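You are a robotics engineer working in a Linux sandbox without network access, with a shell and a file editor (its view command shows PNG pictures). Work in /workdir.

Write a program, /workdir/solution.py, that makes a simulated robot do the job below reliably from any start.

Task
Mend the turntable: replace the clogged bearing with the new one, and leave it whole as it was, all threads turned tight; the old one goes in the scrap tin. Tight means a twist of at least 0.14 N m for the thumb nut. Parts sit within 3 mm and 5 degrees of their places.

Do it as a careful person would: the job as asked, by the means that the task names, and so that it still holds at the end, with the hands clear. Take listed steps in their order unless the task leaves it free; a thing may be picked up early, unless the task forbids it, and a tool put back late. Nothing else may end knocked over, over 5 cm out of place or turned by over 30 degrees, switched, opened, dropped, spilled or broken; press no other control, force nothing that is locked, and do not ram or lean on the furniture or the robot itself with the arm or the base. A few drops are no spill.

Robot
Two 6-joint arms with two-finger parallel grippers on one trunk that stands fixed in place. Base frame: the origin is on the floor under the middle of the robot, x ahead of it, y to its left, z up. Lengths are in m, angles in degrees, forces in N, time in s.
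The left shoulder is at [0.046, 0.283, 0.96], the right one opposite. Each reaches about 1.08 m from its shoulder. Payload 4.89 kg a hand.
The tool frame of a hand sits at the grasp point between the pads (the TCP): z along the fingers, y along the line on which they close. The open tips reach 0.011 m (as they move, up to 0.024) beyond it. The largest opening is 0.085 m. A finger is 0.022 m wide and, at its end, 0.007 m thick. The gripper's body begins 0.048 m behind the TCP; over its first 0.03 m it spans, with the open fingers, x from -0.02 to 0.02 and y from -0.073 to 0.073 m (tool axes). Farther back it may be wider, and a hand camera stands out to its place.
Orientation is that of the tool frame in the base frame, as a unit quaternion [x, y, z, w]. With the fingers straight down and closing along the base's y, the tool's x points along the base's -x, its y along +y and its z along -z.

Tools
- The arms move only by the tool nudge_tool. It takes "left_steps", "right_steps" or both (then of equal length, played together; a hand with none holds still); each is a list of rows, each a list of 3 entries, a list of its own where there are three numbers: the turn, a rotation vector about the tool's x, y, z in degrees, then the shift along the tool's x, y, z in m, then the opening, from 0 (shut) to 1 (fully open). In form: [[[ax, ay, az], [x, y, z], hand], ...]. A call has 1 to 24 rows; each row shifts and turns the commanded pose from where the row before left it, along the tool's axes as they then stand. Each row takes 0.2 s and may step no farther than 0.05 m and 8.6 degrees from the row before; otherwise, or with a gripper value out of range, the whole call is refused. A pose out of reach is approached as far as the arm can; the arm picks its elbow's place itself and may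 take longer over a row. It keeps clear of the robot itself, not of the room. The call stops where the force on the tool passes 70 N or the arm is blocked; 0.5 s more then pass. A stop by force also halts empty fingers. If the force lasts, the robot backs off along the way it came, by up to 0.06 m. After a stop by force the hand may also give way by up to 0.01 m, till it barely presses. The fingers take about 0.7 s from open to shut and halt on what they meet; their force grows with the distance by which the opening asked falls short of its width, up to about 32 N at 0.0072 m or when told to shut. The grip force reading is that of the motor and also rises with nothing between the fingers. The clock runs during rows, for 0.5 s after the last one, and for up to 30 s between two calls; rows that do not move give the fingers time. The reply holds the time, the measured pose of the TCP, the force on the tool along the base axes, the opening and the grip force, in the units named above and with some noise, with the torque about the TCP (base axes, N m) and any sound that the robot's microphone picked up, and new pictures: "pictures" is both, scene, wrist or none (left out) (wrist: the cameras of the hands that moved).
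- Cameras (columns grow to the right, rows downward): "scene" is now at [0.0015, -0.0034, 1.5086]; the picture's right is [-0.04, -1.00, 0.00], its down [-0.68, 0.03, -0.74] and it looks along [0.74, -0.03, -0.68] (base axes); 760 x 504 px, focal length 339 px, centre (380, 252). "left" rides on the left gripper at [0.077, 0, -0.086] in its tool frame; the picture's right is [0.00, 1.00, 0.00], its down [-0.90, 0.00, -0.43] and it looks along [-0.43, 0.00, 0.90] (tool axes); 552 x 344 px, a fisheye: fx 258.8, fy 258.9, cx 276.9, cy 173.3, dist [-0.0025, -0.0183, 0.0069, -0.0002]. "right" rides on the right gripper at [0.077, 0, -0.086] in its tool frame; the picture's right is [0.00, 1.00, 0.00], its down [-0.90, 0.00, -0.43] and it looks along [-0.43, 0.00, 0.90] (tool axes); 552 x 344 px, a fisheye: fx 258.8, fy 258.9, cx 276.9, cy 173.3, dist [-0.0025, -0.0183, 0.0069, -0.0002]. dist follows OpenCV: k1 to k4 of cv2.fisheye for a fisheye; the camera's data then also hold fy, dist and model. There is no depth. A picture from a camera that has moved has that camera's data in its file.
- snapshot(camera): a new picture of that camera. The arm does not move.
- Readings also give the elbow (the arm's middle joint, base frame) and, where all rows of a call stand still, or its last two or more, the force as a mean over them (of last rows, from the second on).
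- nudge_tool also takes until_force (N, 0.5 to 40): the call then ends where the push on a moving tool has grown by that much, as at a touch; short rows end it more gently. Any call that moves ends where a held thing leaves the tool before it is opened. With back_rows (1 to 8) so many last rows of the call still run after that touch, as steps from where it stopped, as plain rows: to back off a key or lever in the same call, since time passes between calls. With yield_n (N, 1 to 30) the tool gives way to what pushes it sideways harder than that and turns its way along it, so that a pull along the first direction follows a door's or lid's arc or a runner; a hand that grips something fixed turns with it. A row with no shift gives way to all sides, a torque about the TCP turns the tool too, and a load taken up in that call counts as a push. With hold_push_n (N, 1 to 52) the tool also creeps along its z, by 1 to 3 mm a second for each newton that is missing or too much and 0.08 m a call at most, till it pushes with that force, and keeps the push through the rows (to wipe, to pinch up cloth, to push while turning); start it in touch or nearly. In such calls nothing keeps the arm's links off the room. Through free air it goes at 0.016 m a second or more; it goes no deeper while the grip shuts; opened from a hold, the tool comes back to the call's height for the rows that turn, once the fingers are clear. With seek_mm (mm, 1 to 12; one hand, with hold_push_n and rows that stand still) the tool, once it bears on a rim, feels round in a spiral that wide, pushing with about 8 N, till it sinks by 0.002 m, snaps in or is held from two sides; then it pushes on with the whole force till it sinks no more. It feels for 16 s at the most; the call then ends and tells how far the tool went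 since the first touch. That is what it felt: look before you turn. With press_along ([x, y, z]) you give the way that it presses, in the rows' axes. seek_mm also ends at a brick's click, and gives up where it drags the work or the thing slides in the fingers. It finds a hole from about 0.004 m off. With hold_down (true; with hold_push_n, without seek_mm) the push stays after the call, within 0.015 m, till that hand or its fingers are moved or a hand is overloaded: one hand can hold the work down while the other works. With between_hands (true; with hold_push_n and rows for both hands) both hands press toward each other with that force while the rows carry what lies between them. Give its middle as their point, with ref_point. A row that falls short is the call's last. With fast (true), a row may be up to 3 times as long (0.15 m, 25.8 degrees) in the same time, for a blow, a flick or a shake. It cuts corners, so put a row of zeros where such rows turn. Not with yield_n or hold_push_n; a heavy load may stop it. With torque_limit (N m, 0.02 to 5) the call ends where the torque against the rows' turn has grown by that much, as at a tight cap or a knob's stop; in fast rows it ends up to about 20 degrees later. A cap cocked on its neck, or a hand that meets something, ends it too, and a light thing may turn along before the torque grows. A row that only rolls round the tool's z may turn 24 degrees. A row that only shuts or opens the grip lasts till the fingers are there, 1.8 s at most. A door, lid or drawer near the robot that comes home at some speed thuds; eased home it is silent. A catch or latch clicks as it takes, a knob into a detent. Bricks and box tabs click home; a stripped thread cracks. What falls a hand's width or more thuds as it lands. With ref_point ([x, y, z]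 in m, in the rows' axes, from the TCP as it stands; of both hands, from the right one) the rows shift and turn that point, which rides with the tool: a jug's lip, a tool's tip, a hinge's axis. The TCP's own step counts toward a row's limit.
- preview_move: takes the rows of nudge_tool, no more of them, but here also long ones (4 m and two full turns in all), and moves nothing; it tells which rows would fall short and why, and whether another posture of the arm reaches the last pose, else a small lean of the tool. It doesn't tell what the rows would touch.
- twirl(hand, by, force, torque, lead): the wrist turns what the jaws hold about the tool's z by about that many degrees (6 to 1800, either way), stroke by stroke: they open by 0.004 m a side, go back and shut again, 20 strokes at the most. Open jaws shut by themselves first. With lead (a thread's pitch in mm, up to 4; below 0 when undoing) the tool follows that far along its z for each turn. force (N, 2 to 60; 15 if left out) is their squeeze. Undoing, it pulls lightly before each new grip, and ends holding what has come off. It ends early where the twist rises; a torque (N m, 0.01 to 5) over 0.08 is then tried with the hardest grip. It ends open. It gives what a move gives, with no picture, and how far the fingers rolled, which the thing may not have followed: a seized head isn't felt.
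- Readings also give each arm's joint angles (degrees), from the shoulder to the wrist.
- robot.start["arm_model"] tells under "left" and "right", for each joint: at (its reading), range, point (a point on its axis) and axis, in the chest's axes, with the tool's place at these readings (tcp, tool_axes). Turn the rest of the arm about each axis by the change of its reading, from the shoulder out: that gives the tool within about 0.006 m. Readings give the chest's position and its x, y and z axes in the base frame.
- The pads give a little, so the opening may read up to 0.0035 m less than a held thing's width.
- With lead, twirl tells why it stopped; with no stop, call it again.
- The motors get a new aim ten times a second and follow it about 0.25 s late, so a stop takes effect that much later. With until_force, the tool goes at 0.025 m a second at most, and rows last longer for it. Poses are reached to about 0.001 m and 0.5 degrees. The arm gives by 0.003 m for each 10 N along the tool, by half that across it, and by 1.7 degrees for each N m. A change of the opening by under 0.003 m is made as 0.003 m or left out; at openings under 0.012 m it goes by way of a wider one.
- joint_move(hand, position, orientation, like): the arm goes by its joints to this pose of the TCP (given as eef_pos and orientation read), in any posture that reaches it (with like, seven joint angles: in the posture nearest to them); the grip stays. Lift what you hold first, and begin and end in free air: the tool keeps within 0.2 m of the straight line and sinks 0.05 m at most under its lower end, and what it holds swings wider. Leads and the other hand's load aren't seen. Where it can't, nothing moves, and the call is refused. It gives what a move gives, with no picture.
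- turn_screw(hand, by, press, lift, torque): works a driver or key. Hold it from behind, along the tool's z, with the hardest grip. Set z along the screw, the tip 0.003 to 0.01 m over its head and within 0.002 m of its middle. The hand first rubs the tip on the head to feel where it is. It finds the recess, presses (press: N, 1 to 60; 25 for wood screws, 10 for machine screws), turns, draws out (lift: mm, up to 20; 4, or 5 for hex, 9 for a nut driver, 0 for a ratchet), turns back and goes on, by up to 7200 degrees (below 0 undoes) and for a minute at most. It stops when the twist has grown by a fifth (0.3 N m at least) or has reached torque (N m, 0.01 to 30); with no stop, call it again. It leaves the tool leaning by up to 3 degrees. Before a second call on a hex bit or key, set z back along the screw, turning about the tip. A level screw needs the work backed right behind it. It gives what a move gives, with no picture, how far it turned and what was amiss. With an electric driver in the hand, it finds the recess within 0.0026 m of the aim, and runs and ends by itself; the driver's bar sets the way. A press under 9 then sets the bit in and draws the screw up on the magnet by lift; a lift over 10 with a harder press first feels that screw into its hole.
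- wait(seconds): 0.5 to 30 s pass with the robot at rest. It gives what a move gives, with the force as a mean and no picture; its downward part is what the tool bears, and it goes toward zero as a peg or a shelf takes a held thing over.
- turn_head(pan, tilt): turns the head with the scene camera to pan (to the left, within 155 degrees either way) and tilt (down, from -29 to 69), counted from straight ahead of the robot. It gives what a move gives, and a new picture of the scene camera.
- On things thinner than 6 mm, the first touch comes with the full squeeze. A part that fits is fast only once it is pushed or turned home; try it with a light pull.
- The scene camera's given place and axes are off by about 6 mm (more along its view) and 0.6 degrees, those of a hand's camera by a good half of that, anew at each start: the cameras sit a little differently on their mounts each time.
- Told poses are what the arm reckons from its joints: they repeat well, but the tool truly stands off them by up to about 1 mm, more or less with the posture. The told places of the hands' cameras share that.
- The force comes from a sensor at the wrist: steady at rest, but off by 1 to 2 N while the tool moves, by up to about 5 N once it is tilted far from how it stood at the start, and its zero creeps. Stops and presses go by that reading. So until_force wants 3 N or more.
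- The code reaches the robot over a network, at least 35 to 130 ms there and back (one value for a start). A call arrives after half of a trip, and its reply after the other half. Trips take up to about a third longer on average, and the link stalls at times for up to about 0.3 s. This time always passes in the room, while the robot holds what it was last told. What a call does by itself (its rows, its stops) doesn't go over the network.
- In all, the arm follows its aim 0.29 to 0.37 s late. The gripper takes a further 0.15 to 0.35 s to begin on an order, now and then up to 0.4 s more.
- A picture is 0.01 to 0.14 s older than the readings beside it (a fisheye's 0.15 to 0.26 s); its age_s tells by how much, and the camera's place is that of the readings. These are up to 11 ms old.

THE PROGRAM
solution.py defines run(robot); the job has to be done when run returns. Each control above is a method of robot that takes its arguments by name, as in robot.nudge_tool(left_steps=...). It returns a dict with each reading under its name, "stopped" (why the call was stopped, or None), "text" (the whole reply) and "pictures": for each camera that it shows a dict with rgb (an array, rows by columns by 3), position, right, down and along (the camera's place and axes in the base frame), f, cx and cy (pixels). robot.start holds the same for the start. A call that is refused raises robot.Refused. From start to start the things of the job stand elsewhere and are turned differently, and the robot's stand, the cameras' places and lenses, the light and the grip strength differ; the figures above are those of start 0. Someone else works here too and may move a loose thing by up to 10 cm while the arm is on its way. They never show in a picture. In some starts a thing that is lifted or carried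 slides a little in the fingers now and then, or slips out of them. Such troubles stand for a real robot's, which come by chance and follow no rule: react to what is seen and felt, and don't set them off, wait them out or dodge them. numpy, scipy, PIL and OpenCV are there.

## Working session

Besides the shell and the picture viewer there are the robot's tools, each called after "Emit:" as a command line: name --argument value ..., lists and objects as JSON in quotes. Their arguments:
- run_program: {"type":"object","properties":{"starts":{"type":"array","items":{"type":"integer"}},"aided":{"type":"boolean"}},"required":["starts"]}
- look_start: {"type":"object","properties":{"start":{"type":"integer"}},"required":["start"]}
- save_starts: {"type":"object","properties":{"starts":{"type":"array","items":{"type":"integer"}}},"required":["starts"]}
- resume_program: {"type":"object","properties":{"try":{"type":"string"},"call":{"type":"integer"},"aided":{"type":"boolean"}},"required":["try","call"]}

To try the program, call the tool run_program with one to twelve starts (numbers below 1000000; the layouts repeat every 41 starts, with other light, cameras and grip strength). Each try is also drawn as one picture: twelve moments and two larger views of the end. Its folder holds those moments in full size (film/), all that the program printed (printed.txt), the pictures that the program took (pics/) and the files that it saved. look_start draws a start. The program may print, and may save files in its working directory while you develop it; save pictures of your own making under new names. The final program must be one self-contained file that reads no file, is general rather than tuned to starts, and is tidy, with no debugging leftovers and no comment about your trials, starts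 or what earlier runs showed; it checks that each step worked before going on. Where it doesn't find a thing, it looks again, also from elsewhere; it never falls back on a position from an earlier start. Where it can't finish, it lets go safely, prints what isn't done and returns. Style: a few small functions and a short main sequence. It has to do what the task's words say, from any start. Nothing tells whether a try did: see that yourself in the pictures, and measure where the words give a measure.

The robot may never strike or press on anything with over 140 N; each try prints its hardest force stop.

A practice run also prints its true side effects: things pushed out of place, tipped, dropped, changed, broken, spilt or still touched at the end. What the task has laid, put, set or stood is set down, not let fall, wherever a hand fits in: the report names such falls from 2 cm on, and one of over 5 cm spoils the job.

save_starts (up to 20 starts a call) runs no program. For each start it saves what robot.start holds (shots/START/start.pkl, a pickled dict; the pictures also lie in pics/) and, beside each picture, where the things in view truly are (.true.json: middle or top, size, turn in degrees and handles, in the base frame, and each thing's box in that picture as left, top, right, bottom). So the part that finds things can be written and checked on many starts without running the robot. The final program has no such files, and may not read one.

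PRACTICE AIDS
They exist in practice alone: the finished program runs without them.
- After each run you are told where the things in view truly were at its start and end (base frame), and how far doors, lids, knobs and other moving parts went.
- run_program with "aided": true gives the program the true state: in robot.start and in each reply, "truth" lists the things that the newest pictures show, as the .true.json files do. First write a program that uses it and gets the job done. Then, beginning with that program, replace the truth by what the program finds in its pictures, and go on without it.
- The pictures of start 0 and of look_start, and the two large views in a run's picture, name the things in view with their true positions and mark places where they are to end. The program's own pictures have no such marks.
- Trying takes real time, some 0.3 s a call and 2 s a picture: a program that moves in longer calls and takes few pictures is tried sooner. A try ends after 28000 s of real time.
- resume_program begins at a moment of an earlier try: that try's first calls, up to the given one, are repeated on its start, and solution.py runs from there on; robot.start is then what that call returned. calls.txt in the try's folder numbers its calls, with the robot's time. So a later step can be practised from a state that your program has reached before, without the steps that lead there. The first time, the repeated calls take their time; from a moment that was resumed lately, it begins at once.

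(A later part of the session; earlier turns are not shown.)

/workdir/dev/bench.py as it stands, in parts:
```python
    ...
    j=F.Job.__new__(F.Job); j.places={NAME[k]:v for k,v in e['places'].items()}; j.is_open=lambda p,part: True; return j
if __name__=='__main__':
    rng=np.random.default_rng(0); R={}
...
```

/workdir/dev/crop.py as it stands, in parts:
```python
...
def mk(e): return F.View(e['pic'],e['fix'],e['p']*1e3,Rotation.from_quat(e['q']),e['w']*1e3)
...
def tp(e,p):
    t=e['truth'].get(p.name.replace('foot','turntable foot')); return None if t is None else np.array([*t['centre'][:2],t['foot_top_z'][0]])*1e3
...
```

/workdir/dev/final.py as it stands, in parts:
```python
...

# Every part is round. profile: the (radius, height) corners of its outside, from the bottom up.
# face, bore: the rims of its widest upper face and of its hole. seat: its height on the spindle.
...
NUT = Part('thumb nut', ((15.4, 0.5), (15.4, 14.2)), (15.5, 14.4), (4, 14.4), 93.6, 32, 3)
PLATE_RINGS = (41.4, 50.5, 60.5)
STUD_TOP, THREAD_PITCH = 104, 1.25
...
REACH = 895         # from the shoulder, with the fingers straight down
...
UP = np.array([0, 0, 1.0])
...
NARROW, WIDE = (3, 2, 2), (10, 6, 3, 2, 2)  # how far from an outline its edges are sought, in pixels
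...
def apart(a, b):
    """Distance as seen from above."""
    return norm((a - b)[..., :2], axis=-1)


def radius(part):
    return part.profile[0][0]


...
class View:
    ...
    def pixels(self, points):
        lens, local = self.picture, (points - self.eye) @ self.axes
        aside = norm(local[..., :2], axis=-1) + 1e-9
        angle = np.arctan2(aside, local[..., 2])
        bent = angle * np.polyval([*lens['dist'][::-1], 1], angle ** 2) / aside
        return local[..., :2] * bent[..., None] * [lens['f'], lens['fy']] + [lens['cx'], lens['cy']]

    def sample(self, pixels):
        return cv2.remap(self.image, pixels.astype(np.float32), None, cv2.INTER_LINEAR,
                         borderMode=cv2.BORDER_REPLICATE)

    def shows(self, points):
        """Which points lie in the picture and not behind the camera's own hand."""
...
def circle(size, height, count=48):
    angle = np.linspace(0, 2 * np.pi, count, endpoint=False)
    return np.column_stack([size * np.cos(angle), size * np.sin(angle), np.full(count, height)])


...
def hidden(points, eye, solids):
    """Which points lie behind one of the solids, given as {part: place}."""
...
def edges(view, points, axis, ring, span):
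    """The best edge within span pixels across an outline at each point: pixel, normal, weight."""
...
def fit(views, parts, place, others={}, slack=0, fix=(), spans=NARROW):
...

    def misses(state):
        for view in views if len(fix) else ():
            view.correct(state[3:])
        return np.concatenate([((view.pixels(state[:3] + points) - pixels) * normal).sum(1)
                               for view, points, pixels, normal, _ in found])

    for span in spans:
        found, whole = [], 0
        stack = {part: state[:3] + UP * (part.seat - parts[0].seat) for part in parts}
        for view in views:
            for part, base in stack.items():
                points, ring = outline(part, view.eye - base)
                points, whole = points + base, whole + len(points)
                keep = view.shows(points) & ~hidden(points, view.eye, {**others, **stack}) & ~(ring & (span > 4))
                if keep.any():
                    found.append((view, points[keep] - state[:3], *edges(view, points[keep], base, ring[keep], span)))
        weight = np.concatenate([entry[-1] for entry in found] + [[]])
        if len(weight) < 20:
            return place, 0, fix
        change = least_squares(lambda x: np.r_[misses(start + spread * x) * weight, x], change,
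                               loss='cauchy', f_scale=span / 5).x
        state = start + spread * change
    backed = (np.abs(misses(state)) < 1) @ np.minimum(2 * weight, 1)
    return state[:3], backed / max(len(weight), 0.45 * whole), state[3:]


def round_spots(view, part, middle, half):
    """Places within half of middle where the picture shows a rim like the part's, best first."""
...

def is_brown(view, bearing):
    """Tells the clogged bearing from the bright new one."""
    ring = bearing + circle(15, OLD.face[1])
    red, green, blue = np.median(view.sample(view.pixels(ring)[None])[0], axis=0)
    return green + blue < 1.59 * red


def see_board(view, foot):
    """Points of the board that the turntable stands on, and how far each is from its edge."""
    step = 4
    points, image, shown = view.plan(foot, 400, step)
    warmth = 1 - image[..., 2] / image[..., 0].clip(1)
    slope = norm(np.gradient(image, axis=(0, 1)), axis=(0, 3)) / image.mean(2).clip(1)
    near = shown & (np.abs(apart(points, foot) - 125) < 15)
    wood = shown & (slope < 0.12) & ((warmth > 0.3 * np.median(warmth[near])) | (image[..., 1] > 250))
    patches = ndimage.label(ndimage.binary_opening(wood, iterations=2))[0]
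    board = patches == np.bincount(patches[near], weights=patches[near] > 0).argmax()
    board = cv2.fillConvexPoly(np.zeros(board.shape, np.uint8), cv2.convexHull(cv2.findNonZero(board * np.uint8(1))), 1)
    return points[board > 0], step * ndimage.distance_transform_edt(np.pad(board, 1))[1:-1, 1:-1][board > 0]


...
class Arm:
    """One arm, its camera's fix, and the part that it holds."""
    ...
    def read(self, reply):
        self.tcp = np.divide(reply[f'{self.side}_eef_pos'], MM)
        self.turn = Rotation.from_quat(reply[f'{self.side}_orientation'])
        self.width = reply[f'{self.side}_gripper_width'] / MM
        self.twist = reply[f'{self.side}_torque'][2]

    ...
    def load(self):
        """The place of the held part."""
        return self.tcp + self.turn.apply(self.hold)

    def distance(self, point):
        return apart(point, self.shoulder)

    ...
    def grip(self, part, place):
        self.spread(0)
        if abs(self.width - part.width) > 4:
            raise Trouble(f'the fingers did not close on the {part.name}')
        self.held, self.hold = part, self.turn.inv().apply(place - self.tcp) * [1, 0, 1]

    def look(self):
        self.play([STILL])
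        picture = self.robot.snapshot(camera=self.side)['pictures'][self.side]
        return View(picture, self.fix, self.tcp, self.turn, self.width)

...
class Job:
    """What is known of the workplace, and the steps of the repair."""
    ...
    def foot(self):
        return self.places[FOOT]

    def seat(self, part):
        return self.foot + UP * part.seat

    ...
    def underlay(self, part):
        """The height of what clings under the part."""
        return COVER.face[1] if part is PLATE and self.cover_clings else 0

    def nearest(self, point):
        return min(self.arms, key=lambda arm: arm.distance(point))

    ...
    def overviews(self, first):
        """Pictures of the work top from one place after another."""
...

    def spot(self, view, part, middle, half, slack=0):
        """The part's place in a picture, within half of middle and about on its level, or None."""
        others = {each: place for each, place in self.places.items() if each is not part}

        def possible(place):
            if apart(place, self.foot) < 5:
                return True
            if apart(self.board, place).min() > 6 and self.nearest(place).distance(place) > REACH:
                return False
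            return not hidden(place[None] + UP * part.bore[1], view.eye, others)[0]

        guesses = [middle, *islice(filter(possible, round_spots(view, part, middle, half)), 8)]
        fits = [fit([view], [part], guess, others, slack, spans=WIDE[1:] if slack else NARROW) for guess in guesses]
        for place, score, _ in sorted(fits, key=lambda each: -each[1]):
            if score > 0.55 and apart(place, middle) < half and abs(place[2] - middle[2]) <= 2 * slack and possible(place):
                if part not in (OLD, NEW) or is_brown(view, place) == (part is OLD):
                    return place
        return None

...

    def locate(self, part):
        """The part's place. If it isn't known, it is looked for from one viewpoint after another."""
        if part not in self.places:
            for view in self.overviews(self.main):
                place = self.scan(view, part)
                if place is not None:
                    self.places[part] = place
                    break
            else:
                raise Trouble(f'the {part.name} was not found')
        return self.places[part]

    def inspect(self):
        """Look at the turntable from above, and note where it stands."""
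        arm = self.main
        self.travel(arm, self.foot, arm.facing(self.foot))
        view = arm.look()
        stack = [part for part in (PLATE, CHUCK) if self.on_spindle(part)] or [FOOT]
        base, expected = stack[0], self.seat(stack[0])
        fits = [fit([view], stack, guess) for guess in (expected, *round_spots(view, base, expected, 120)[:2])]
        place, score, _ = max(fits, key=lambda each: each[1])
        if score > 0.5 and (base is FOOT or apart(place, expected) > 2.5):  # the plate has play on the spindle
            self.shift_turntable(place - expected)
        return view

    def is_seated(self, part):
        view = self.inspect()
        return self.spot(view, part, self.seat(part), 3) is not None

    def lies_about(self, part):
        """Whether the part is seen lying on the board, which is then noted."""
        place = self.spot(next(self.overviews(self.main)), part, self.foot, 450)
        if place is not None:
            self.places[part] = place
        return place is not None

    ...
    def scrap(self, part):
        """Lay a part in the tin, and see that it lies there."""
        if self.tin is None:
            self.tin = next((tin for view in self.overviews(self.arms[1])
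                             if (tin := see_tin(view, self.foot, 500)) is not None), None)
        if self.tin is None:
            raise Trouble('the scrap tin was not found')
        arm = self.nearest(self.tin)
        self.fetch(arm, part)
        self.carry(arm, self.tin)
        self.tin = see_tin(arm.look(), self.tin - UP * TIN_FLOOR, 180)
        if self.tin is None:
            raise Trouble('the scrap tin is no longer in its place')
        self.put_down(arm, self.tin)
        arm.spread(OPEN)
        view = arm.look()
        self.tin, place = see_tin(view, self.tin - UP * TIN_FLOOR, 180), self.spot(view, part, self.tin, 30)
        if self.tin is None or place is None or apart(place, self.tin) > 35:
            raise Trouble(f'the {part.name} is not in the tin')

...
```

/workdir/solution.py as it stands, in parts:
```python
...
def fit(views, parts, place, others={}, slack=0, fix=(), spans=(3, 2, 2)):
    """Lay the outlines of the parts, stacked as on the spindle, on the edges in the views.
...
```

View /tmp/a.png

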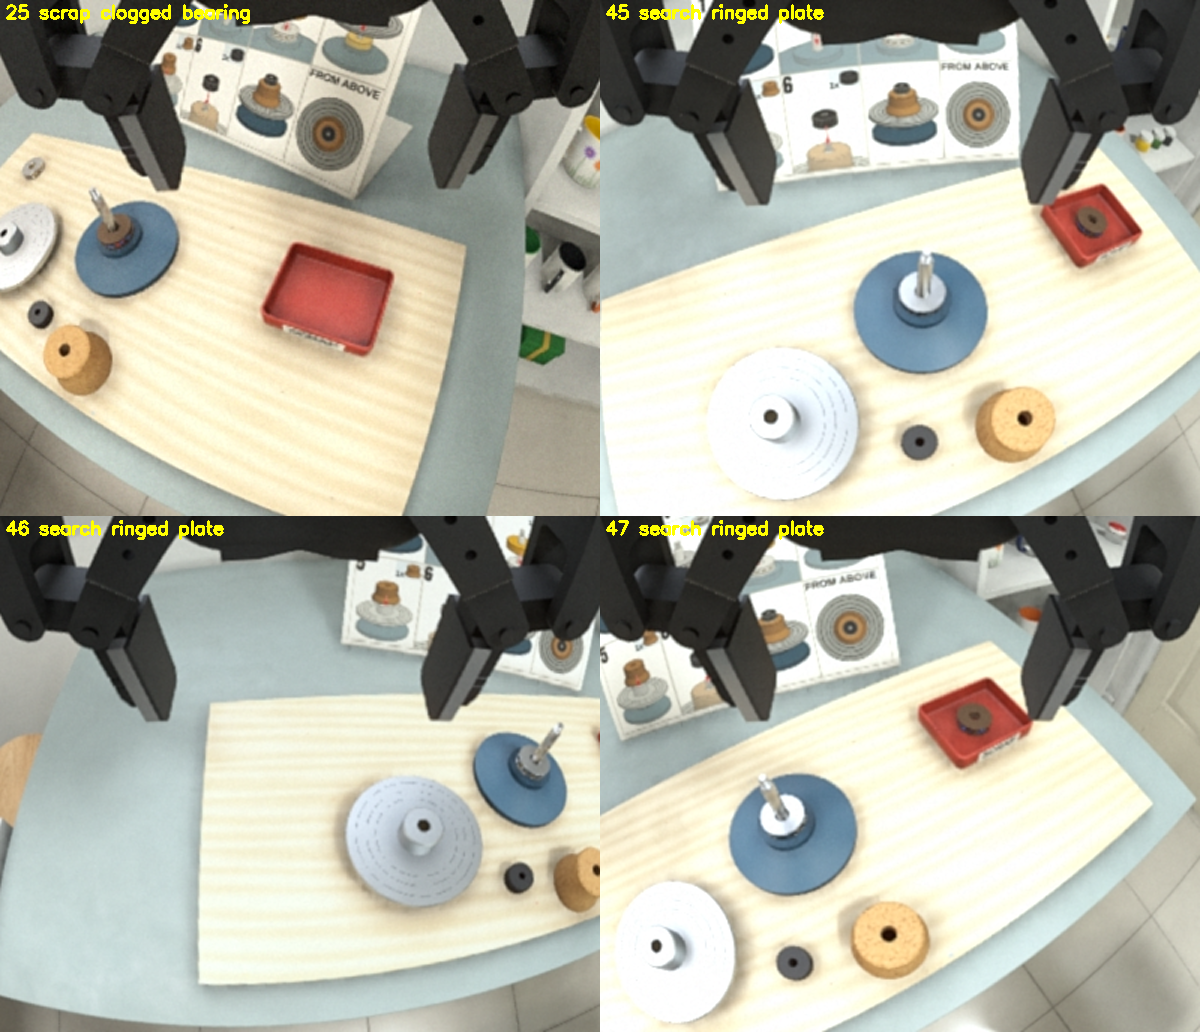

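```bash
cd /workdir; nproc; cat > dev/t7.py <<'E'
# stats of true / false matches in overview pictures
import sys,re,time,glob; sys.path.insert(0,'dev'); from bench import *
from multiprocessing import Pool
def colour(v,p,q):
    ring=q+F.circle(0.5*(p.face[0]+p.bore[0])+ (10 if p is F.PLATE else 0),p.face[1])
    return np.median(v.sample(v.pixels(ring)[None])[0],axis=0)
def work(r):
    L=load(r); res=[]
    for i,e in enumerate(L):
        if not(e['p'][2]>1.0 and 'foot' in e['places'] and i>12): continue
        v=mk(e); places={NAME[k]:x for k,x in e['places'].items()}; foot=places[F.FOOT]
        for p in (F.OLD,F.NEW,F.COVER,F.PLATE,F.CHUCK,F.NUT):
            t=tp(e,p); others={k:x for k,x in places.items() if k is not p}
            if t is not None and v.shows((t+[0,0,p.face[1]])[None])[0] and not F.hidden((t+[0,0,p.bore[1]+1])[None],v.eye,others)[0]:
                q,sc,_=F.fit([v],[p],t,others); res.append((r,i,p.name,'true',sc,colour(v,p,q),np.linalg.norm(v.eye-t),q))
            for mid,half,slack in [(foot+F.UP*p.seat,4,0),(foot,450,0),(foot,450,8)]+[(x+F.UP*k.face[1],F.radius(k),8) for k,x in others.items()]:
                for g in [mid,*F.round_spots(v,p,mid,half)[:10]]:
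                    q,sc,_=F.fit([v],[p],g,others,slack,spans=F.WIDE[1:] if slack else F.NARROW)
                    if sc>0.5 and F.apart(q,mid)<half and abs(q[2]-mid[2])<=2*slack and (t is None or F.apart(q,t)>15) and abs(q[0]-foot[0]+20)<170 and abs(q[1]-foot[1])<375:
                        res.append((r,i,p.name,'false',sc,colour(v,p,q),np.linalg.norm(v.eye-q),q-foot))
    return res
if __name__=='__main__':
    runs=[d.split('/')[1].replace('start','') for d in sorted(glob.glob('runs/01[34]_*'))]
    with Pool(4) as P: R=sum(P.map(work,runs),[])
    pickle.dump(R,open('/tmp/R.pkl','wb'))
E
time OMP_NUM_THREADS=1 python3 dev/t7.py
python3 - <<'E'
import pickle,numpy as np,collections
np.set_printoptions(suppress=True,precision=2,linewidth=200)
R=pickle.load(open('/tmp/R.pkl','rb')); D=collections.defaultdict(list)
for r,i,n,k,sc,c,d,q in R: D[n,k].append((sc,c[1]/c[0],c[2]/c[0],c[0]))
for k,a in sorted(D.items()):
    a=np.array(a); print(k,len(a),'score',np.percentile(a[:,0],[0,10,50,90,100]),'g/r',np.percentile(a[:,1],[0,50,100]),'b/r',np.percentile(a[:,2],[0,50,100]),'r',np.percentile(a[:,3],[0,50,100]).round())
E
```

```text
2
('clogged bearing', 'false') 313 score [0.5  0.53 0.69 0.94 1.  ] g/r [0.65 0.95 1.1 ] b/r [0.45 0.9  1.21] r [ 72. 198. 255.]
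('clogged bearing', 'true') 61 score [0.72 0.86 0.99 1.   1.  ] g/r [0.64 0.72 0.8 ] b/r [0.48 0.53 0.63] r [ 78. 108. 126.]
('cork chuck', 'false') 57 score [0.5  0.51 0.57 0.66 0.7 ] g/r [0.42 1.08 1.23] b/r [0.33 1.13 1.37] r [ 64. 106. 193.]
('cork chuck', 'true') 66 score [0.83 0.91 0.98 1.   1.  ] g/r [0.73 0.78 0.85] b/r [0.46 0.51 0.59] r [195. 236. 254.]
('dust cover', 'false') 293 score [0.5  0.51 0.59 0.77 0.89] g/r [0.37 0.85 1.34] b/r [0.28 0.6  1.54] r [ 79. 207. 255.]
('dust cover', 'true') 2 score [0.99 0.99 1.   1.   1.  ] g/r [0.89 0.9  0.91] b/r [0.41 0.42 0.44] r [254. 254. 255.]
('new bearing', 'false') 414 score [0.5  0.53 0.65 0.83 0.98] g/r [0.37 0.87 1.1 ] b/r [0.27 0.74 1.22] r [ 71. 122. 255.]
('new bearing', 'true') 10 score [0.7  0.73 0.81 0.86 0.89] g/r [0.91 0.96 0.97] b/r [0.85 0.92 0.95] r [129. 201. 243.]
('ringed plate', 'false') 5 score [0.53 0.53 0.56 0.66 0.66] g/r [1.23 1.3  1.31] b/r [1.43 1.5  1.51] r [ 75. 104. 111.]
('ringed plate', 'true') 60 score [0.21 0.29 0.39 0.58 0.75] g/r [0.93 0.99 1.06] b/r [0.87 0.96 1.1 ] r [136. 219. 255.]
('thumb nut', 'false') 191 score [0.5  0.51 0.59 0.73 0.89] g/r [0.31 0.92 1.16] b/r [0.2  0.86 1.25] r [ 89. 178. 250.]
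('thumb nut', 'true') 66 score [0.78 0.79 1.   1.   1.  ] g/r [0.87 0.93 1.02] b/r [0.79 0.88 1.04] r [ 68.  95. 137.]
real	4m43.571s
user	8m28.352s
sys	0m18.308s
```

```bash
cd /workdir; cat > dev/t8.py <<'E'
import sys,re,time,glob,collections; sys.path.insert(0,'dev'); from bench import *
D=collections.defaultdict(list)
for d in sorted(glob.glob('runs/01[2345]_*')):
    r=d.split('/')[1].replace('start','')
    try: L=load(r)
    except Exception: continue
    for i,e in enumerate(L):
        try: v=mk(e)
        except Exception as x: continue
        T={p:tp(e,p) for p in PARTS.values() if tp(e,p) is not None}
        for p,t in T.items():
            if p is F.FOOT: continue
            ring=t+F.circle(0.72*p.face[0],p.face[1]); ok=v.shows(ring)&~F.hidden(ring+[0,0,.5],v.eye,{k:x for k,x in T.items() if k is not p})
            if ok.mean()<0.4 or (p is F.OLD and F.COVER not in T and F.PLATE in T and F.apart(T[F.PLATE],t)<5): continue
            c=np.median(v.sample(v.pixels(ring[ok])[None])[0],axis=0); D[p.name].append((c[1]/c[0],c[2]/c[0],c[0],r,i))
    del L; import crop; crop._c.clear()
pickle.dump(dict(D),open('/tmp/D.pkl','wb'))
for k,a in D.items():
    b=np.array([x[:3] for x in a]); print(k,len(b),*[(n,np.percentile(b[:,j],[0,1,50,99,100]).round(2).tolist()) for j,n in enumerate(('g','b','r'))])
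E
python3 dev/t8.py; python3 - <<'E'
import pickle,numpy as np,cv2
D=pickle.load(open('/tmp/D.pkl','rb')); R=pickle.load(open('/tmp/R.pkl','rb'))
im=np.full((800,1000,3),255,np.uint8); col=dict(zip(['clogged bearing','new bearing','dust cover','ringed plate','cork chuck','thumb nut'],[(0,0,160),(255,0,0),(0,200,200),(200,0,200),(0,140,255),(0,0,0)]))
for k,a in D.items():
    for g,b,r,*_ in a: cv2.circle(im,(int(b*700),int(800-(g-.3)*800)),2,col[k],-1)
for x in np.arange(0,1.5,.1): cv2.putText(im,'%.1f'%x,(int(x*700),795),0,.4,0); cv2.putText(im,'%.1f'%x,(0,int(800-(x-.3)*800)),0,.4,0)
cv2.imwrite('/tmp/a.png',im)
E
```

```text
new bearing 493 ('g', [0.86, 0.9, 0.98, 1.05, 1.06]) ('b', [0.71, 0.8, 0.93, 1.11, 1.13]) ('r', [88.47, 111.68, 204.63, 254.82, 254.87])
ringed plate 706 ('g', [0.83, 0.9, 0.98, 1.05, 1.07]) ('b', [0.67, 0.8, 0.95, 1.1, 1.13]) ('r', [101.47, 107.07, 167.25, 254.0, 254.68])
cork chuck 745 ('g', [0.69, 0.7, 0.76, 0.86, 0.93]) ('b', [0.39, 0.42, 0.49, 0.6, 0.72]) ('r', [84.32, 103.4, 198.14, 254.17, 254.51])
thumb nut 625 ('g', [0.85, 0.87, 0.96, 1.05, 1.07]) ('b', [0.75, 0.77, 0.93, 1.13, 1.16]) ('r', [26.7, 36.91, 81.13, 135.36, 225.44])
clogged bearing 236 ('g', [0.57, 0.65, 0.76, 0.83, 0.84]) ('b', [0.47, 0.49, 0.57, 0.67, 0.68]) ('r', [64.56, 67.68, 98.17, 128.45, 130.88])
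dust cover 44 ('g', [0.7, 0.71, 0.8, 0.99, 1.0]) ('b', [0.13, 0.13, 0.25, 0.58, 0.58]) ('r', [152.16, 159.48, 243.06, 254.75, 254.78])
```

View /tmp/a.png

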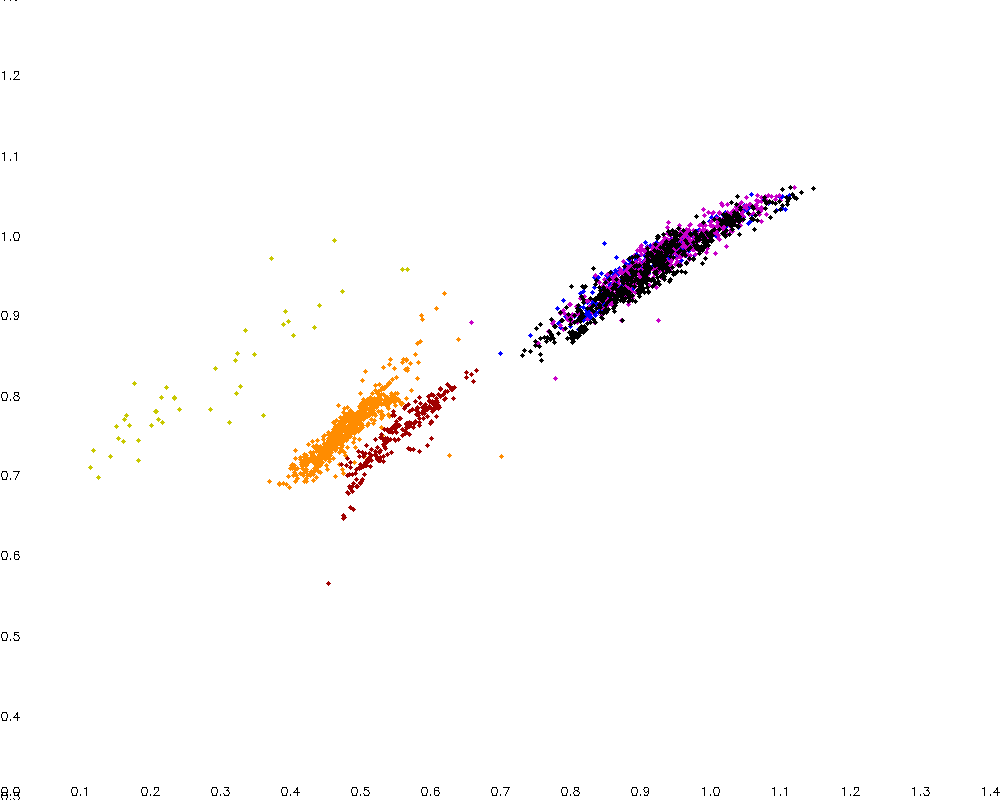

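```bash
cd /workdir; cp dev/final.py dev/final_v2.py; python3 - <<'E'
s=open('dev/final.py').read()
def rep(a,b,n=1):
    global s
    assert s.count(a)==n,(a,s.count(a)); s=s.replace(a,b)
a=s.index('# Every part is round.'); b=s.index('PLATE_RINGS =')
s=s[:a]+'''# A colour is given by the ranges of green / red, of (green - blue) / red, and of red.
STEEL = ((0.82, 1.13), (-0.15, 0.22), (60, 255))
BLACK = ((0.8, 1.13), (-0.15, 0.22), (0, 180))
BROWN = ((0.55, 0.88), (0.08, 0.28), (0, 175))
CORK = ((0.62, 0.98), (0.15, 0.4), (60, 255))
YELLOW = ((0.6, 1.08), (0.34, 1), (90, 255))

# Every part is round. profile: the (radius, height) corners of its outside, from the bottom up.
# face, bore: the rims of its widest upper face and of its hole. seat: its height on the spindle.
# width: what the fingers take. tips: the height of the fingertips in that grip.
Part = namedtuple('Part', 'name colour profile face bore seat width tips')
FOOT = Part('foot', None, ((66, 0), (66, 10), (30, 22), (30, 30), (6, 30), (6, 92), (4, 94), (4, 104)),
            (66, 10), (6, 30), 0, 0, 0)
OLD = Part('clogged bearing', BROWN, ((21, 0), (21, 12)), (20.7, 12), (7, 12), 30, 42, 5.7)
NEW = OLD._replace(name='new bearing', colour=STEEL, profile=((20.9, 8.5), (20.9, 12)))  # a mirror lower down
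COVER = Part('dust cover', YELLOW, ((26, 0), (26, 12.6)), (25.7, 13), (7, 13), 32, 52, 5)
PLATE = Part('ringed plate', STEEL, ((70, 0), (70, 7.5), (20, 8), (20, 30)), (70, 8), (7, 30), 45, 40, 11)
CHUCK = Part('cork chuck', CORK, ((35, 0), (35, 4), (28, 16), (28, 37.5), (26.5, 39)), (28, 38), (7, 39), 53, 56, 18)
NUT = Part('thumb nut', BLACK, ((15.4, 0.5), (15.4, 14.2)), (15.5, 14.4), (4, 14.4), 93.6, 32, 3)
'''+s[b:]
rep('''        found, whole = [], 0
''','''        found, rims, whole = [], [], 0
''')
rep('''points, whole = points + base, whole + len(points)''','''points, whole = points + base, whole + np.sum(~ring)''')
rep('''*edges(view, points[keep], base, ring[keep], span)))
''','''*edges(view, points[keep], base, ring[keep], span)))
                    rims.extend(~ring[keep])
''')
rep('''    backed = (np.abs(misses(state)) < 1) @ np.minimum(2 * weight, 1)
    return state[:3], backed / max(len(weight), 0.45 * whole), state[3:]''','''    backed = (rims & (np.abs(misses(state)) < 1)) @ np.minimum(2 * weight, 1)
    return state[:3], backed / max(sum(rims), 0.45 * whole), state[3:]''')
a=s.index('def is_brown'); b=s.index('def see_board')
s=s[:a]+'''def looks_like(view, part, place, others):
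    """Whether the part's upper face would be in sight there, and has the part's colour."""
    ring = place + circle(0.72 * part.face[0], part.face[1] - 1)
    ring = ring[view.shows(ring) & ~hidden(ring, view.eye, others)]
    if len(ring) < 10:
        return False
    red, green, blue = np.median(view.sample(view.pixels(ring)[None])[0], axis=0).clip(1, 255)
    return all(low <= value <= high for value, (low, high) in zip((green / red, (green - blue) / red, red), part.colour))


'''+s[b:]
a=s.index('    def spot(self'); b=s.index('    def locate(self')
s=s[:a]+'''    def matches(self, view, part, middle, half, slack):
        """(score, place) wherever a picture may show the part within half of middle, about on its level."""
        others = {each: place for each, place in self.places.items() if each is not part}

        def possible(place):
            return ((apart(self.board, place).min() < 6 or self.nearest(place).distance(place) < REACH)
                    and apart(place, middle) < half and abs(place[2] - middle[2]) <= 2 * slack
                    and looks_like(view, part, place, others))

        guesses = [middle, *islice(filter(possible, round_spots(view, part, middle, half)), 6)]
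        fits = [fit([view], [part], guess, others, slack, spans=WIDE[1:] if slack else NARROW) for guess in guesses]
        return [(score, place) for place, score, _ in fits if possible(place)]

    def spot(self, view, part, *areas, least=0.55):
        """The part's place in a picture, or None. Each area is (middle, half its width, slack in height)."""
        found = [(score - 0.01 * area[2], place) for area in areas
                 for score, place in self.matches(view, part, *area) if score > least]
        return max(found, key=lambda each: each[0], default=(0, None))[1]

    def scan(self, view, part):
        """The part's place on the spindle, the board, the table or another part, or None."""
        base = self.foot + UP * self.underlay(part)
        tops = [(place + UP * each.face[1], radius(each), 8) for each, place in self.places.items()]
        return self.spot(view, part, (self.seat(part), 4, 0), (base, 450, 0), (base, 450, 8), *tops, least=0.62)

'''+s[b:]
rep("self.spot(view, part, self.seat(part), 3) is not None","self.spot(view, part, (self.seat(part), 3, 0)) is not None")
rep("self.spot(next(self.overviews(self.main)), part, self.foot, 450)","self.spot(next(self.overviews(self.main)), part, (self.foot, 450, 0), least=0.62)")
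rep('''            view = arm.look()
            seen = (self.spot(view, part, place, leeway, slack) for slack in (0, 8))
            place = next((each for each in seen if each is not None), None)
''','''            view = arm.look()
            seen = (self.spot(view, part, (place, leeway, slack)) for slack in (0, 8))
            place = next((each for each in seen if each is not None), None)
''')
rep("self.spot(view, part, self.tin, 30)","self.spot(view, part, (self.tin, 30, 0))")
open('dev/final.py','w').write(s)
E
cat > dev/t9.py <<'E'
# offline: scan on overview pictures, and replay of close spot calls
import sys,re,time,glob; sys.path.insert(0,'dev'); from bench import *
from multiprocessing import Pool
def fulljob(r,e,b={}):
    L=load(r); j=F.Job.__new__(F.Job); j.places={NAME[k]:v for k,v in e['places'].items()}; j.cover_clings=False; j.tin=None
    j.arms=[]
    for y in (420,-420):
        a=F.Arm.__new__(F.Arm); a.shoulder=np.array([60,y,960.]); j.arms.append(a)
    if r not in b: b[r]=F.see_board(mk(L[0]),j.foot)
    j.board,j.margins=b[r]; return j
def work(r):
    L=load(r); out=[]; n=0; T=0
    for i,e in enumerate(L):
        if not(e['p'][2]>1.0 and 'foot' in e['places'] and i>12): continue
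        n+=1
        if n>4: break
        j=fulljob(r,e); v=mk(e); t=tp(e,F.PLATE); j.cover_clings=t is not None and 760<t[2]<766
        for p in (F.OLD,F.NEW,F.COVER,F.PLATE,F.CHUCK,F.NUT):
            if tp(e,p) is not None: j.places[p]=tp(e,p)
        if j.cover_clings: j.places.pop(F.COVER,None)
        for p in (F.OLD,F.NEW,F.COVER,F.PLATE,F.CHUCK,F.NUT):
            keep=dict(j.places); j.places.pop(p,None); t0=time.time(); q=j.scan(v,p); T=max(T,time.time()-t0); j.places=keep; t=tp(e,p)
            if (q is None)!=(t is None) or (q is not None and np.linalg.norm(q-t)>6): out.append(f'\n   scan {i} {e["side"]} {p.name} {q} {t}')
    return f'{r} n={n} T={T:.1f}'+''.join(out)
if __name__=='__main__':
    runs=sys.argv[1:] or [d.split('/')[1].replace('start','') for d in sorted(glob.glob('runs/01[34]_*'))]
    with Pool(2) as P:
        for x in P.imap(work,runs): print(x,flush=True)
E
time OMP_NUM_THREADS=1 python3 dev/t9.py
```

```text
013_13 n=1 T=1.5
   scan 32 left clogged bearing [ 841.61 -242.47  749.42] [ 839. -239.  754.]
013_17 n=5 T=1.6
   scan 25 right clogged bearing None [865. 100. 780.]
   scan 25 right new bearing [818.06 366.84 749.68] [821. 379. 750.]
   scan 25 right ringed plate [762.26 -32.48 757.29] [760. -36. 763.]
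013_18 n=0 T=0.0
013_43 n=1 T=1.7
   scan 28 right ringed plate None [931. 294. 750.]
014_0 n=0 T=0.0
014_1 n=1 T=1.5
   scan 25 right clogged bearing None [865. 100. 780.]
   scan 25 right new bearing None [893. 270. 750.]
   scan 25 right ringed plate [761.64 -32.43 755.81] [761. -36. 763.]
014_10 n=0 T=0.0
014_11 n=0 T=0.0
014_12 n=0 T=0.0
014_14 n=0 T=0.0
014_15 n=5 T=1.7
   scan 37 left clogged bearing [ 843.76 -145.32  750.27] [ 838. -141.  754.]
   scan 46 left clogged bearing [ 843.4  -145.42  750.27] [ 838. -141.  754.]
   scan 47 left clogged bearing [ 846.88 -145.85  750.27] [ 838. -141.  754.]
   scan 48 left clogged bearing [ 843.64 -144.1   750.27] [ 838. -141.  754.]
   scan 48 left ringed plate [744.42 270.09 756.05] [743. 264. 763.]
014_16 n=5 T=1.9
   scan 25 right ringed plate [751.57 272.21 754.05] [751. 260. 763.]
   scan 45 left clogged bearing [ 841.88 -146.54  749.64] [ 839. -141.  754.]
   scan 46 left clogged bearing [ 844.14 -147.01  749.64] [ 839. -141.  754.]
   scan 46 left ringed plate [754.99 255.24 757.49] [751. 259. 763.]
   scan 47 left clogged bearing [ 841.63 -145.69  749.64] [ 839. -141.  754.]
   scan 47 left ringed plate [752.72 262.83 757.9 ] [751. 259. 763.]
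014_3 n=0 T=0.0
014_4 n=1 T=1.8
014_5 n=1 T=1.6
014_7 n=0 T=0.0
real	0m54.757s
user	1m38.665s
sys	0m4.972s
```

```bash
cd /workdir; sed -i 's/abs(place\[2\] - middle\[2\]) <= 2 \* slack/abs(place[2] - middle[2]) < 2 * slack + 1/' dev/final.py; cat > /tmp/x.py <<'E'
import sys; sys.path.insert(0,'dev'); from t9 import *
for r,i,p in [('014_16',25,F.PLATE),('014_16',46,F.PLATE),('014_16',47,F.PLATE),('014_15',48,F.PLATE),('013_43',28,F.PLATE),('014_1',25,F.OLD),('014_1',25,F.NEW)]:
    e=load(r)[i]; j=fulljob(r,e); v=mk(e); t=tp(e,p); j.places.pop(p,None); base=np.r_[j.foot[:2],t[2]+j.foot[2]-750]
    print(r,i,p.name,t,'at truth',F.fit([v],[p],t,j.places)[:2],F.looks_like(v,p,t,j.places))
    for sl in (0,8): print('   ',[(round(s,2),q) for s,q in j.matches(v,p,base,450,sl)])
E
python3 /tmp/x.py; python3 dev/crop.py 014_16:25:PLATE 014_16:46:PLATE 014_16:47:PLATE 014_15:48:PLATE 013_43:28:PLATE 014_1:25:OLD 014_1:25:NEW
```

```text
014_16 25 ringed plate [751. 260. 763.] at truth (array([749.31, 260.13, 763.  ]), np.float64(0.6520629394472691)) True
    [(np.float64(0.67), array([749.39, 260.59, 762.64])), (np.float64(0.34), array([747.9 , 236.35, 762.64])), (np.float64(0.31), array([772.97, 104.31, 762.64])), (np.float64(0.31), array([663.17,  93.23, 762.64])), (np.float64(0.24), array([663.39, 117.64, 762.64])), (np.float64(0.24), array([772.66,  95.06, 762.64]))]
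    [(np.float64(0.82), array([751.57, 272.21, 754.05])), (np.float64(0.31), array([769.82,  96.4 , 770.76])), (np.float64(0.25), array([663.22, 120.01, 759.99])), (np.float64(0.34), array([767.03,  89.22, 776.63]))]
014_16 46 ringed plate [751. 259. 763.] at truth (array([751.12, 257.82, 763.  ]), np.float64(0.5890192009476074)) True
    [(np.float64(0.58), array([751.32, 257.66, 762.64])), (np.float64(0.44), array([756.44, 268.16, 762.64])), (np.float64(0.17), array([678.85,  48.01, 762.64])), (np.float64(0.24), array([688.92,  56.41, 762.64])), (np.float64(0.19), array([698.83, 394.51, 762.64])), (np.float64(0.41), array([ 817.47, -167.75,  762.64]))]
    [(np.float64(0.77), array([754.99, 255.24, 757.49])), (np.float64(0.47), array([756.89, 267.98, 761.4 ])), (np.float64(0.19), array([699.16, 395.72, 758.4 ])), (np.float64(0.44), array([ 817.68, -169.27,  762.31]))]
014_16 47 ringed plate [751. 259. 763.] at truth (array([751.21, 261.22, 763.  ]), np.float64(0.5648559037757956)) True
    [(np.float64(0.59), array([751.3 , 261.33, 762.64])), (np.float64(0.28), array([747.31, 246.21, 762.64])), (np.float64(0.21), array([688.17,  34.38, 762.64])), (np.float64(0.28), array([ 816.08, -113.18,  762.64])), (np.float64(0.24), array([872.39, -18.2 , 762.64])), (np.float64(0.18), array([ 699.42, -182.46,  762.64]))]
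    [(np.float64(0.7), array([752.72, 262.83, 757.9 ])), (np.float64(0.31), array([748.45, 249.29, 756.07])), (np.float64(0.25), array([692.66,  34.65, 750.57])), (np.float64(0.21), array([880.01, -15.94, 755.84])), (np.float64(0.19), array([ 699.36, -181.21,  764.01]))]
014_15 48 ringed plate [743. 264. 763.] at truth (array([742.23, 267.69, 763.  ]), np.float64(0.47142851613100295)) True
    [(np.float64(0.47), array([742.06, 267.59, 763.27])), (np.float64(0.32), array([741.38, 252.34, 763.27])), (np.float64(0.2), array([688.99,  34.99, 763.27])), (np.float64(0.23), array([873.28, -10.25, 763.27])), (np.float64(0.15), array([870.1 , 217.84, 763.27])), (np.float64(0.19), array([ 701.41, -181.25,  763.27]))]
    [(np.float64(0.67), array([744.42, 270.09, 756.05])), (np.float64(0.3), array([743.6 , 254.17, 759.77])), (np.float64(0.24), array([693.33,  36.19, 750.52])), (np.float64(0.23), array([884.46, -15.24, 752.03])), (np.float64(0.2), array([881.47, 223.63, 751.74])), (np.float64(0.18), array([ 701.34, -182.58,  761.94]))]
013_43 28 ringed plate [931. 294. 750.] at truth (array([930.03, 298.24, 750.  ]), np.float64(0.34103547969059633)) False
    [(np.float64(0.33), array([933.75, -64.63, 750.53])), (np.float64(0.26), array([743.38,  -5.11, 750.53])), (np.float64(0.21), array([747.38, 134.89, 750.53])), (np.float64(0.27), array([736.4 ,  51.84, 750.53])), (np.float64(0.31), array([731.05,  76.39, 750.53])), (np.float64(0.18), array([ 748.19, -247.26,  750.53]))]
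    [(np.float64(0.34), array([935.06, -64.49, 748.94])), (np.float64(0.33), array([749.15, 139.66, 740.4 ])), (np.float64(0.31), array([737.34,  85.36, 746.57])), (np.float64(0.21), array([ 748.88, -249.77,  744.47]))]
014_1 25 clogged bearing [865. 100. 780.] at truth (array([867.89,  96.42, 780.  ]), np.float64(0.34758843079445856)) False
    []
    []
014_1 25 new bearing [893. 270. 750.] at truth (array([893., 270., 750.]), 0) False
    [(np.float64(0.34), array([733.45, 135.77, 749.95])), (np.float64(0.31), array([657.66, 278.97, 749.95])), (np.float64(0.37), array([655.89, 414.23, 749.95])), (np.float64(0.22), array([658.74, 187.58, 749.95])), (np.float64(0.3), array([656.45, 382.34, 749.95])), (np.float64(0.2), array([658.95, 128.22, 749.95]))]
    [(np.float64(0.32), array([656.83, 297.8 , 735.6 ])), (np.float64(0.25), array([657.53, 206.42, 733.01])), (np.float64(0.28), array([655.89, 404.45, 736.48])), (np.float64(0.24), array([658.05, 142.21, 734.13]))]
```

View /tmp/a.png

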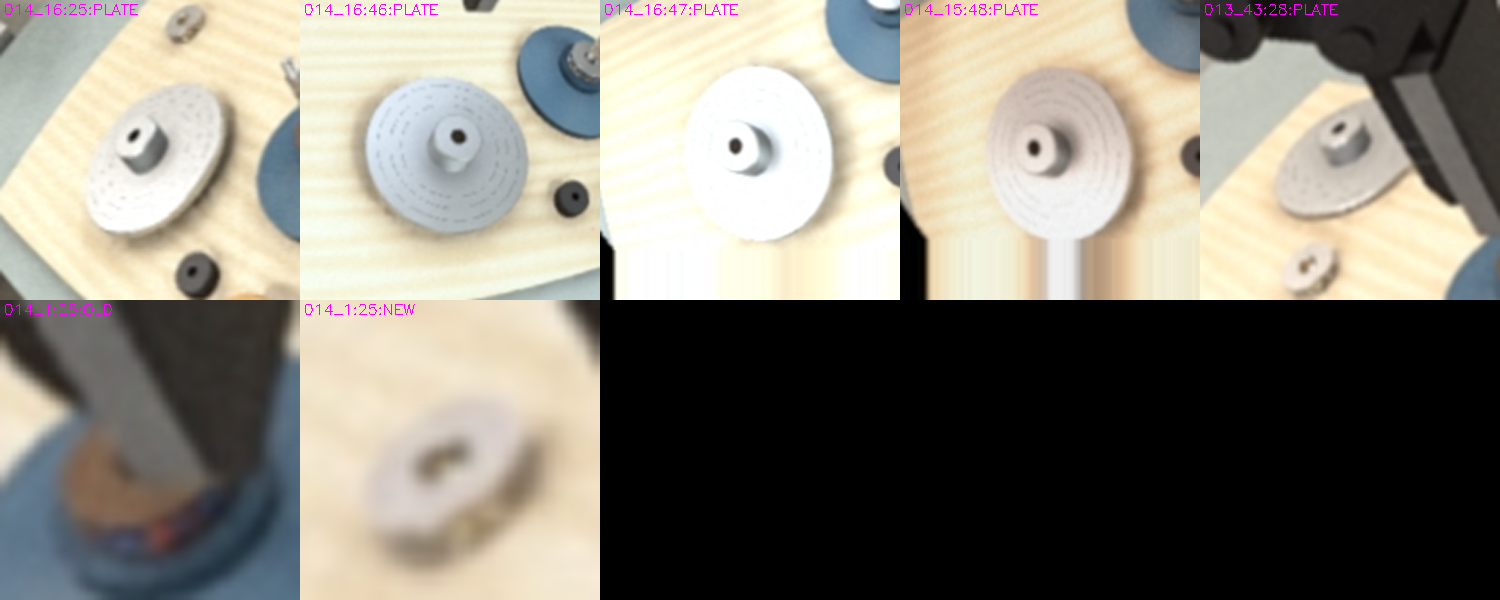

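```bash
cd /workdir; python3 - <<'E'
s=open('dev/final.py').read()
def rep(a,b,n=1):
    global s
    assert s.count(a)==n,(a,s.count(a)); s=s.replace(a,b)
a=s.index('    def matches(self'); b=s.index('    def locate(self')
s=s[:a]+'''    def can_lie(self, part, place):
        """Rules out places inside the board, and those off it that no arm reaches."""
        if apart(self.board, place).min() < 6:
            return place[2] > self.foot[2] + self.underlay(part) - 3
        return self.nearest(place).distance(place) < REACH

    def spot(self, view, part, middle, half, slack=0):
        """The part's place in a picture, within half of middle and about on its level, or None."""
        others = {each: place for each, place in self.places.items() if each is not part}

        def possible(place):
            return (apart(place, middle) < half and abs(place[2] - middle[2]) < 2 * slack + 1
                    and self.can_lie(part, place) and looks_like(view, part, place, others))

        guesses = [middle, *islice(filter(possible, round_spots(view, part, middle, half)), 6)]
        fits = [fit([view], [part], guess, others, slack, spans=WIDE[1:] if slack else NARROW) for guess in guesses]
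        fits.sort(key=lambda each: -each[1])
        return next((place for place, score, _ in fits if score > 0.55 and possible(place)), None)

    def scan(self, view, part):
        """The part's place on the spindle, the board, the table or another part, or None."""
        base = self.foot + UP * self.underlay(part)
        areas = [(self.seat(part), 4, 0), (base, 450, 0), (base, 450, 8)]
        areas += [(place + UP * each.face[1], radius(each), 8) for each, place in self.places.items()]
        return next((place for area in areas if (place := self.spot(view, part, *area)) is not None), None)

'''+s[b:]
rep("self.spot(view, part, (self.seat(part), 3, 0)) is not None","self.spot(view, part, self.seat(part), 3) is not None")
rep("self.spot(next(self.overviews(self.main)), part, (self.foot, 450, 0), least=0.62)","self.spot(next(self.overviews(self.main)), part, self.foot, 450)")
rep("self.spot(view, part, (place, leeway, slack))","self.spot(view, part, place, leeway, slack)")
rep("self.spot(view, part, (self.tin, 30, 0))","self.spot(view, part, self.tin, 30)")
open('dev/final.py','w').write(s)
E
time OMP_NUM_THREADS=1 python3 dev/t9.py | grep -v 'n=0'
```

```text
013_13 n=1 T=0.9
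   scan 32 left clogged bearing [ 841.61 -242.47  749.42] [ 839. -239.  754.]
013_17 n=5 T=1.0
   scan 25 right clogged bearing None [865. 100. 780.]
   scan 25 right new bearing [818.06 366.84 749.68] [821. 379. 750.]
013_43 n=1 T=1.8
   scan 28 right ringed plate None [931. 294. 750.]
014_1 n=1 T=0.8
   scan 25 right clogged bearing None [865. 100. 780.]
   scan 25 right new bearing [743.35 134.4  749.95] [893. 270. 750.]
014_15 n=5 T=1.5
   scan 37 left clogged bearing [ 843.76 -145.32  750.27] [ 838. -141.  754.]
   scan 46 left clogged bearing [ 843.4  -145.42  750.27] [ 838. -141.  754.]
   scan 47 left clogged bearing [ 846.88 -145.85  750.27] [ 838. -141.  754.]
   scan 48 left clogged bearing [ 843.64 -144.1   750.27] [ 838. -141.  754.]
   scan 48 left ringed plate None [743. 264. 763.]
014_16 n=5 T=0.9
   scan 45 left clogged bearing [ 841.88 -146.54  749.64] [ 839. -141.  754.]
   scan 46 left clogged bearing [ 844.14 -147.01  749.64] [ 839. -141.  754.]
   scan 47 left clogged bearing [ 841.63 -145.69  749.64] [ 839. -141.  754.]
014_4 n=1 T=0.6
014_5 n=1 T=0.8
real	0m26.148s
user	0m46.150s
sys	0m3.061s
```

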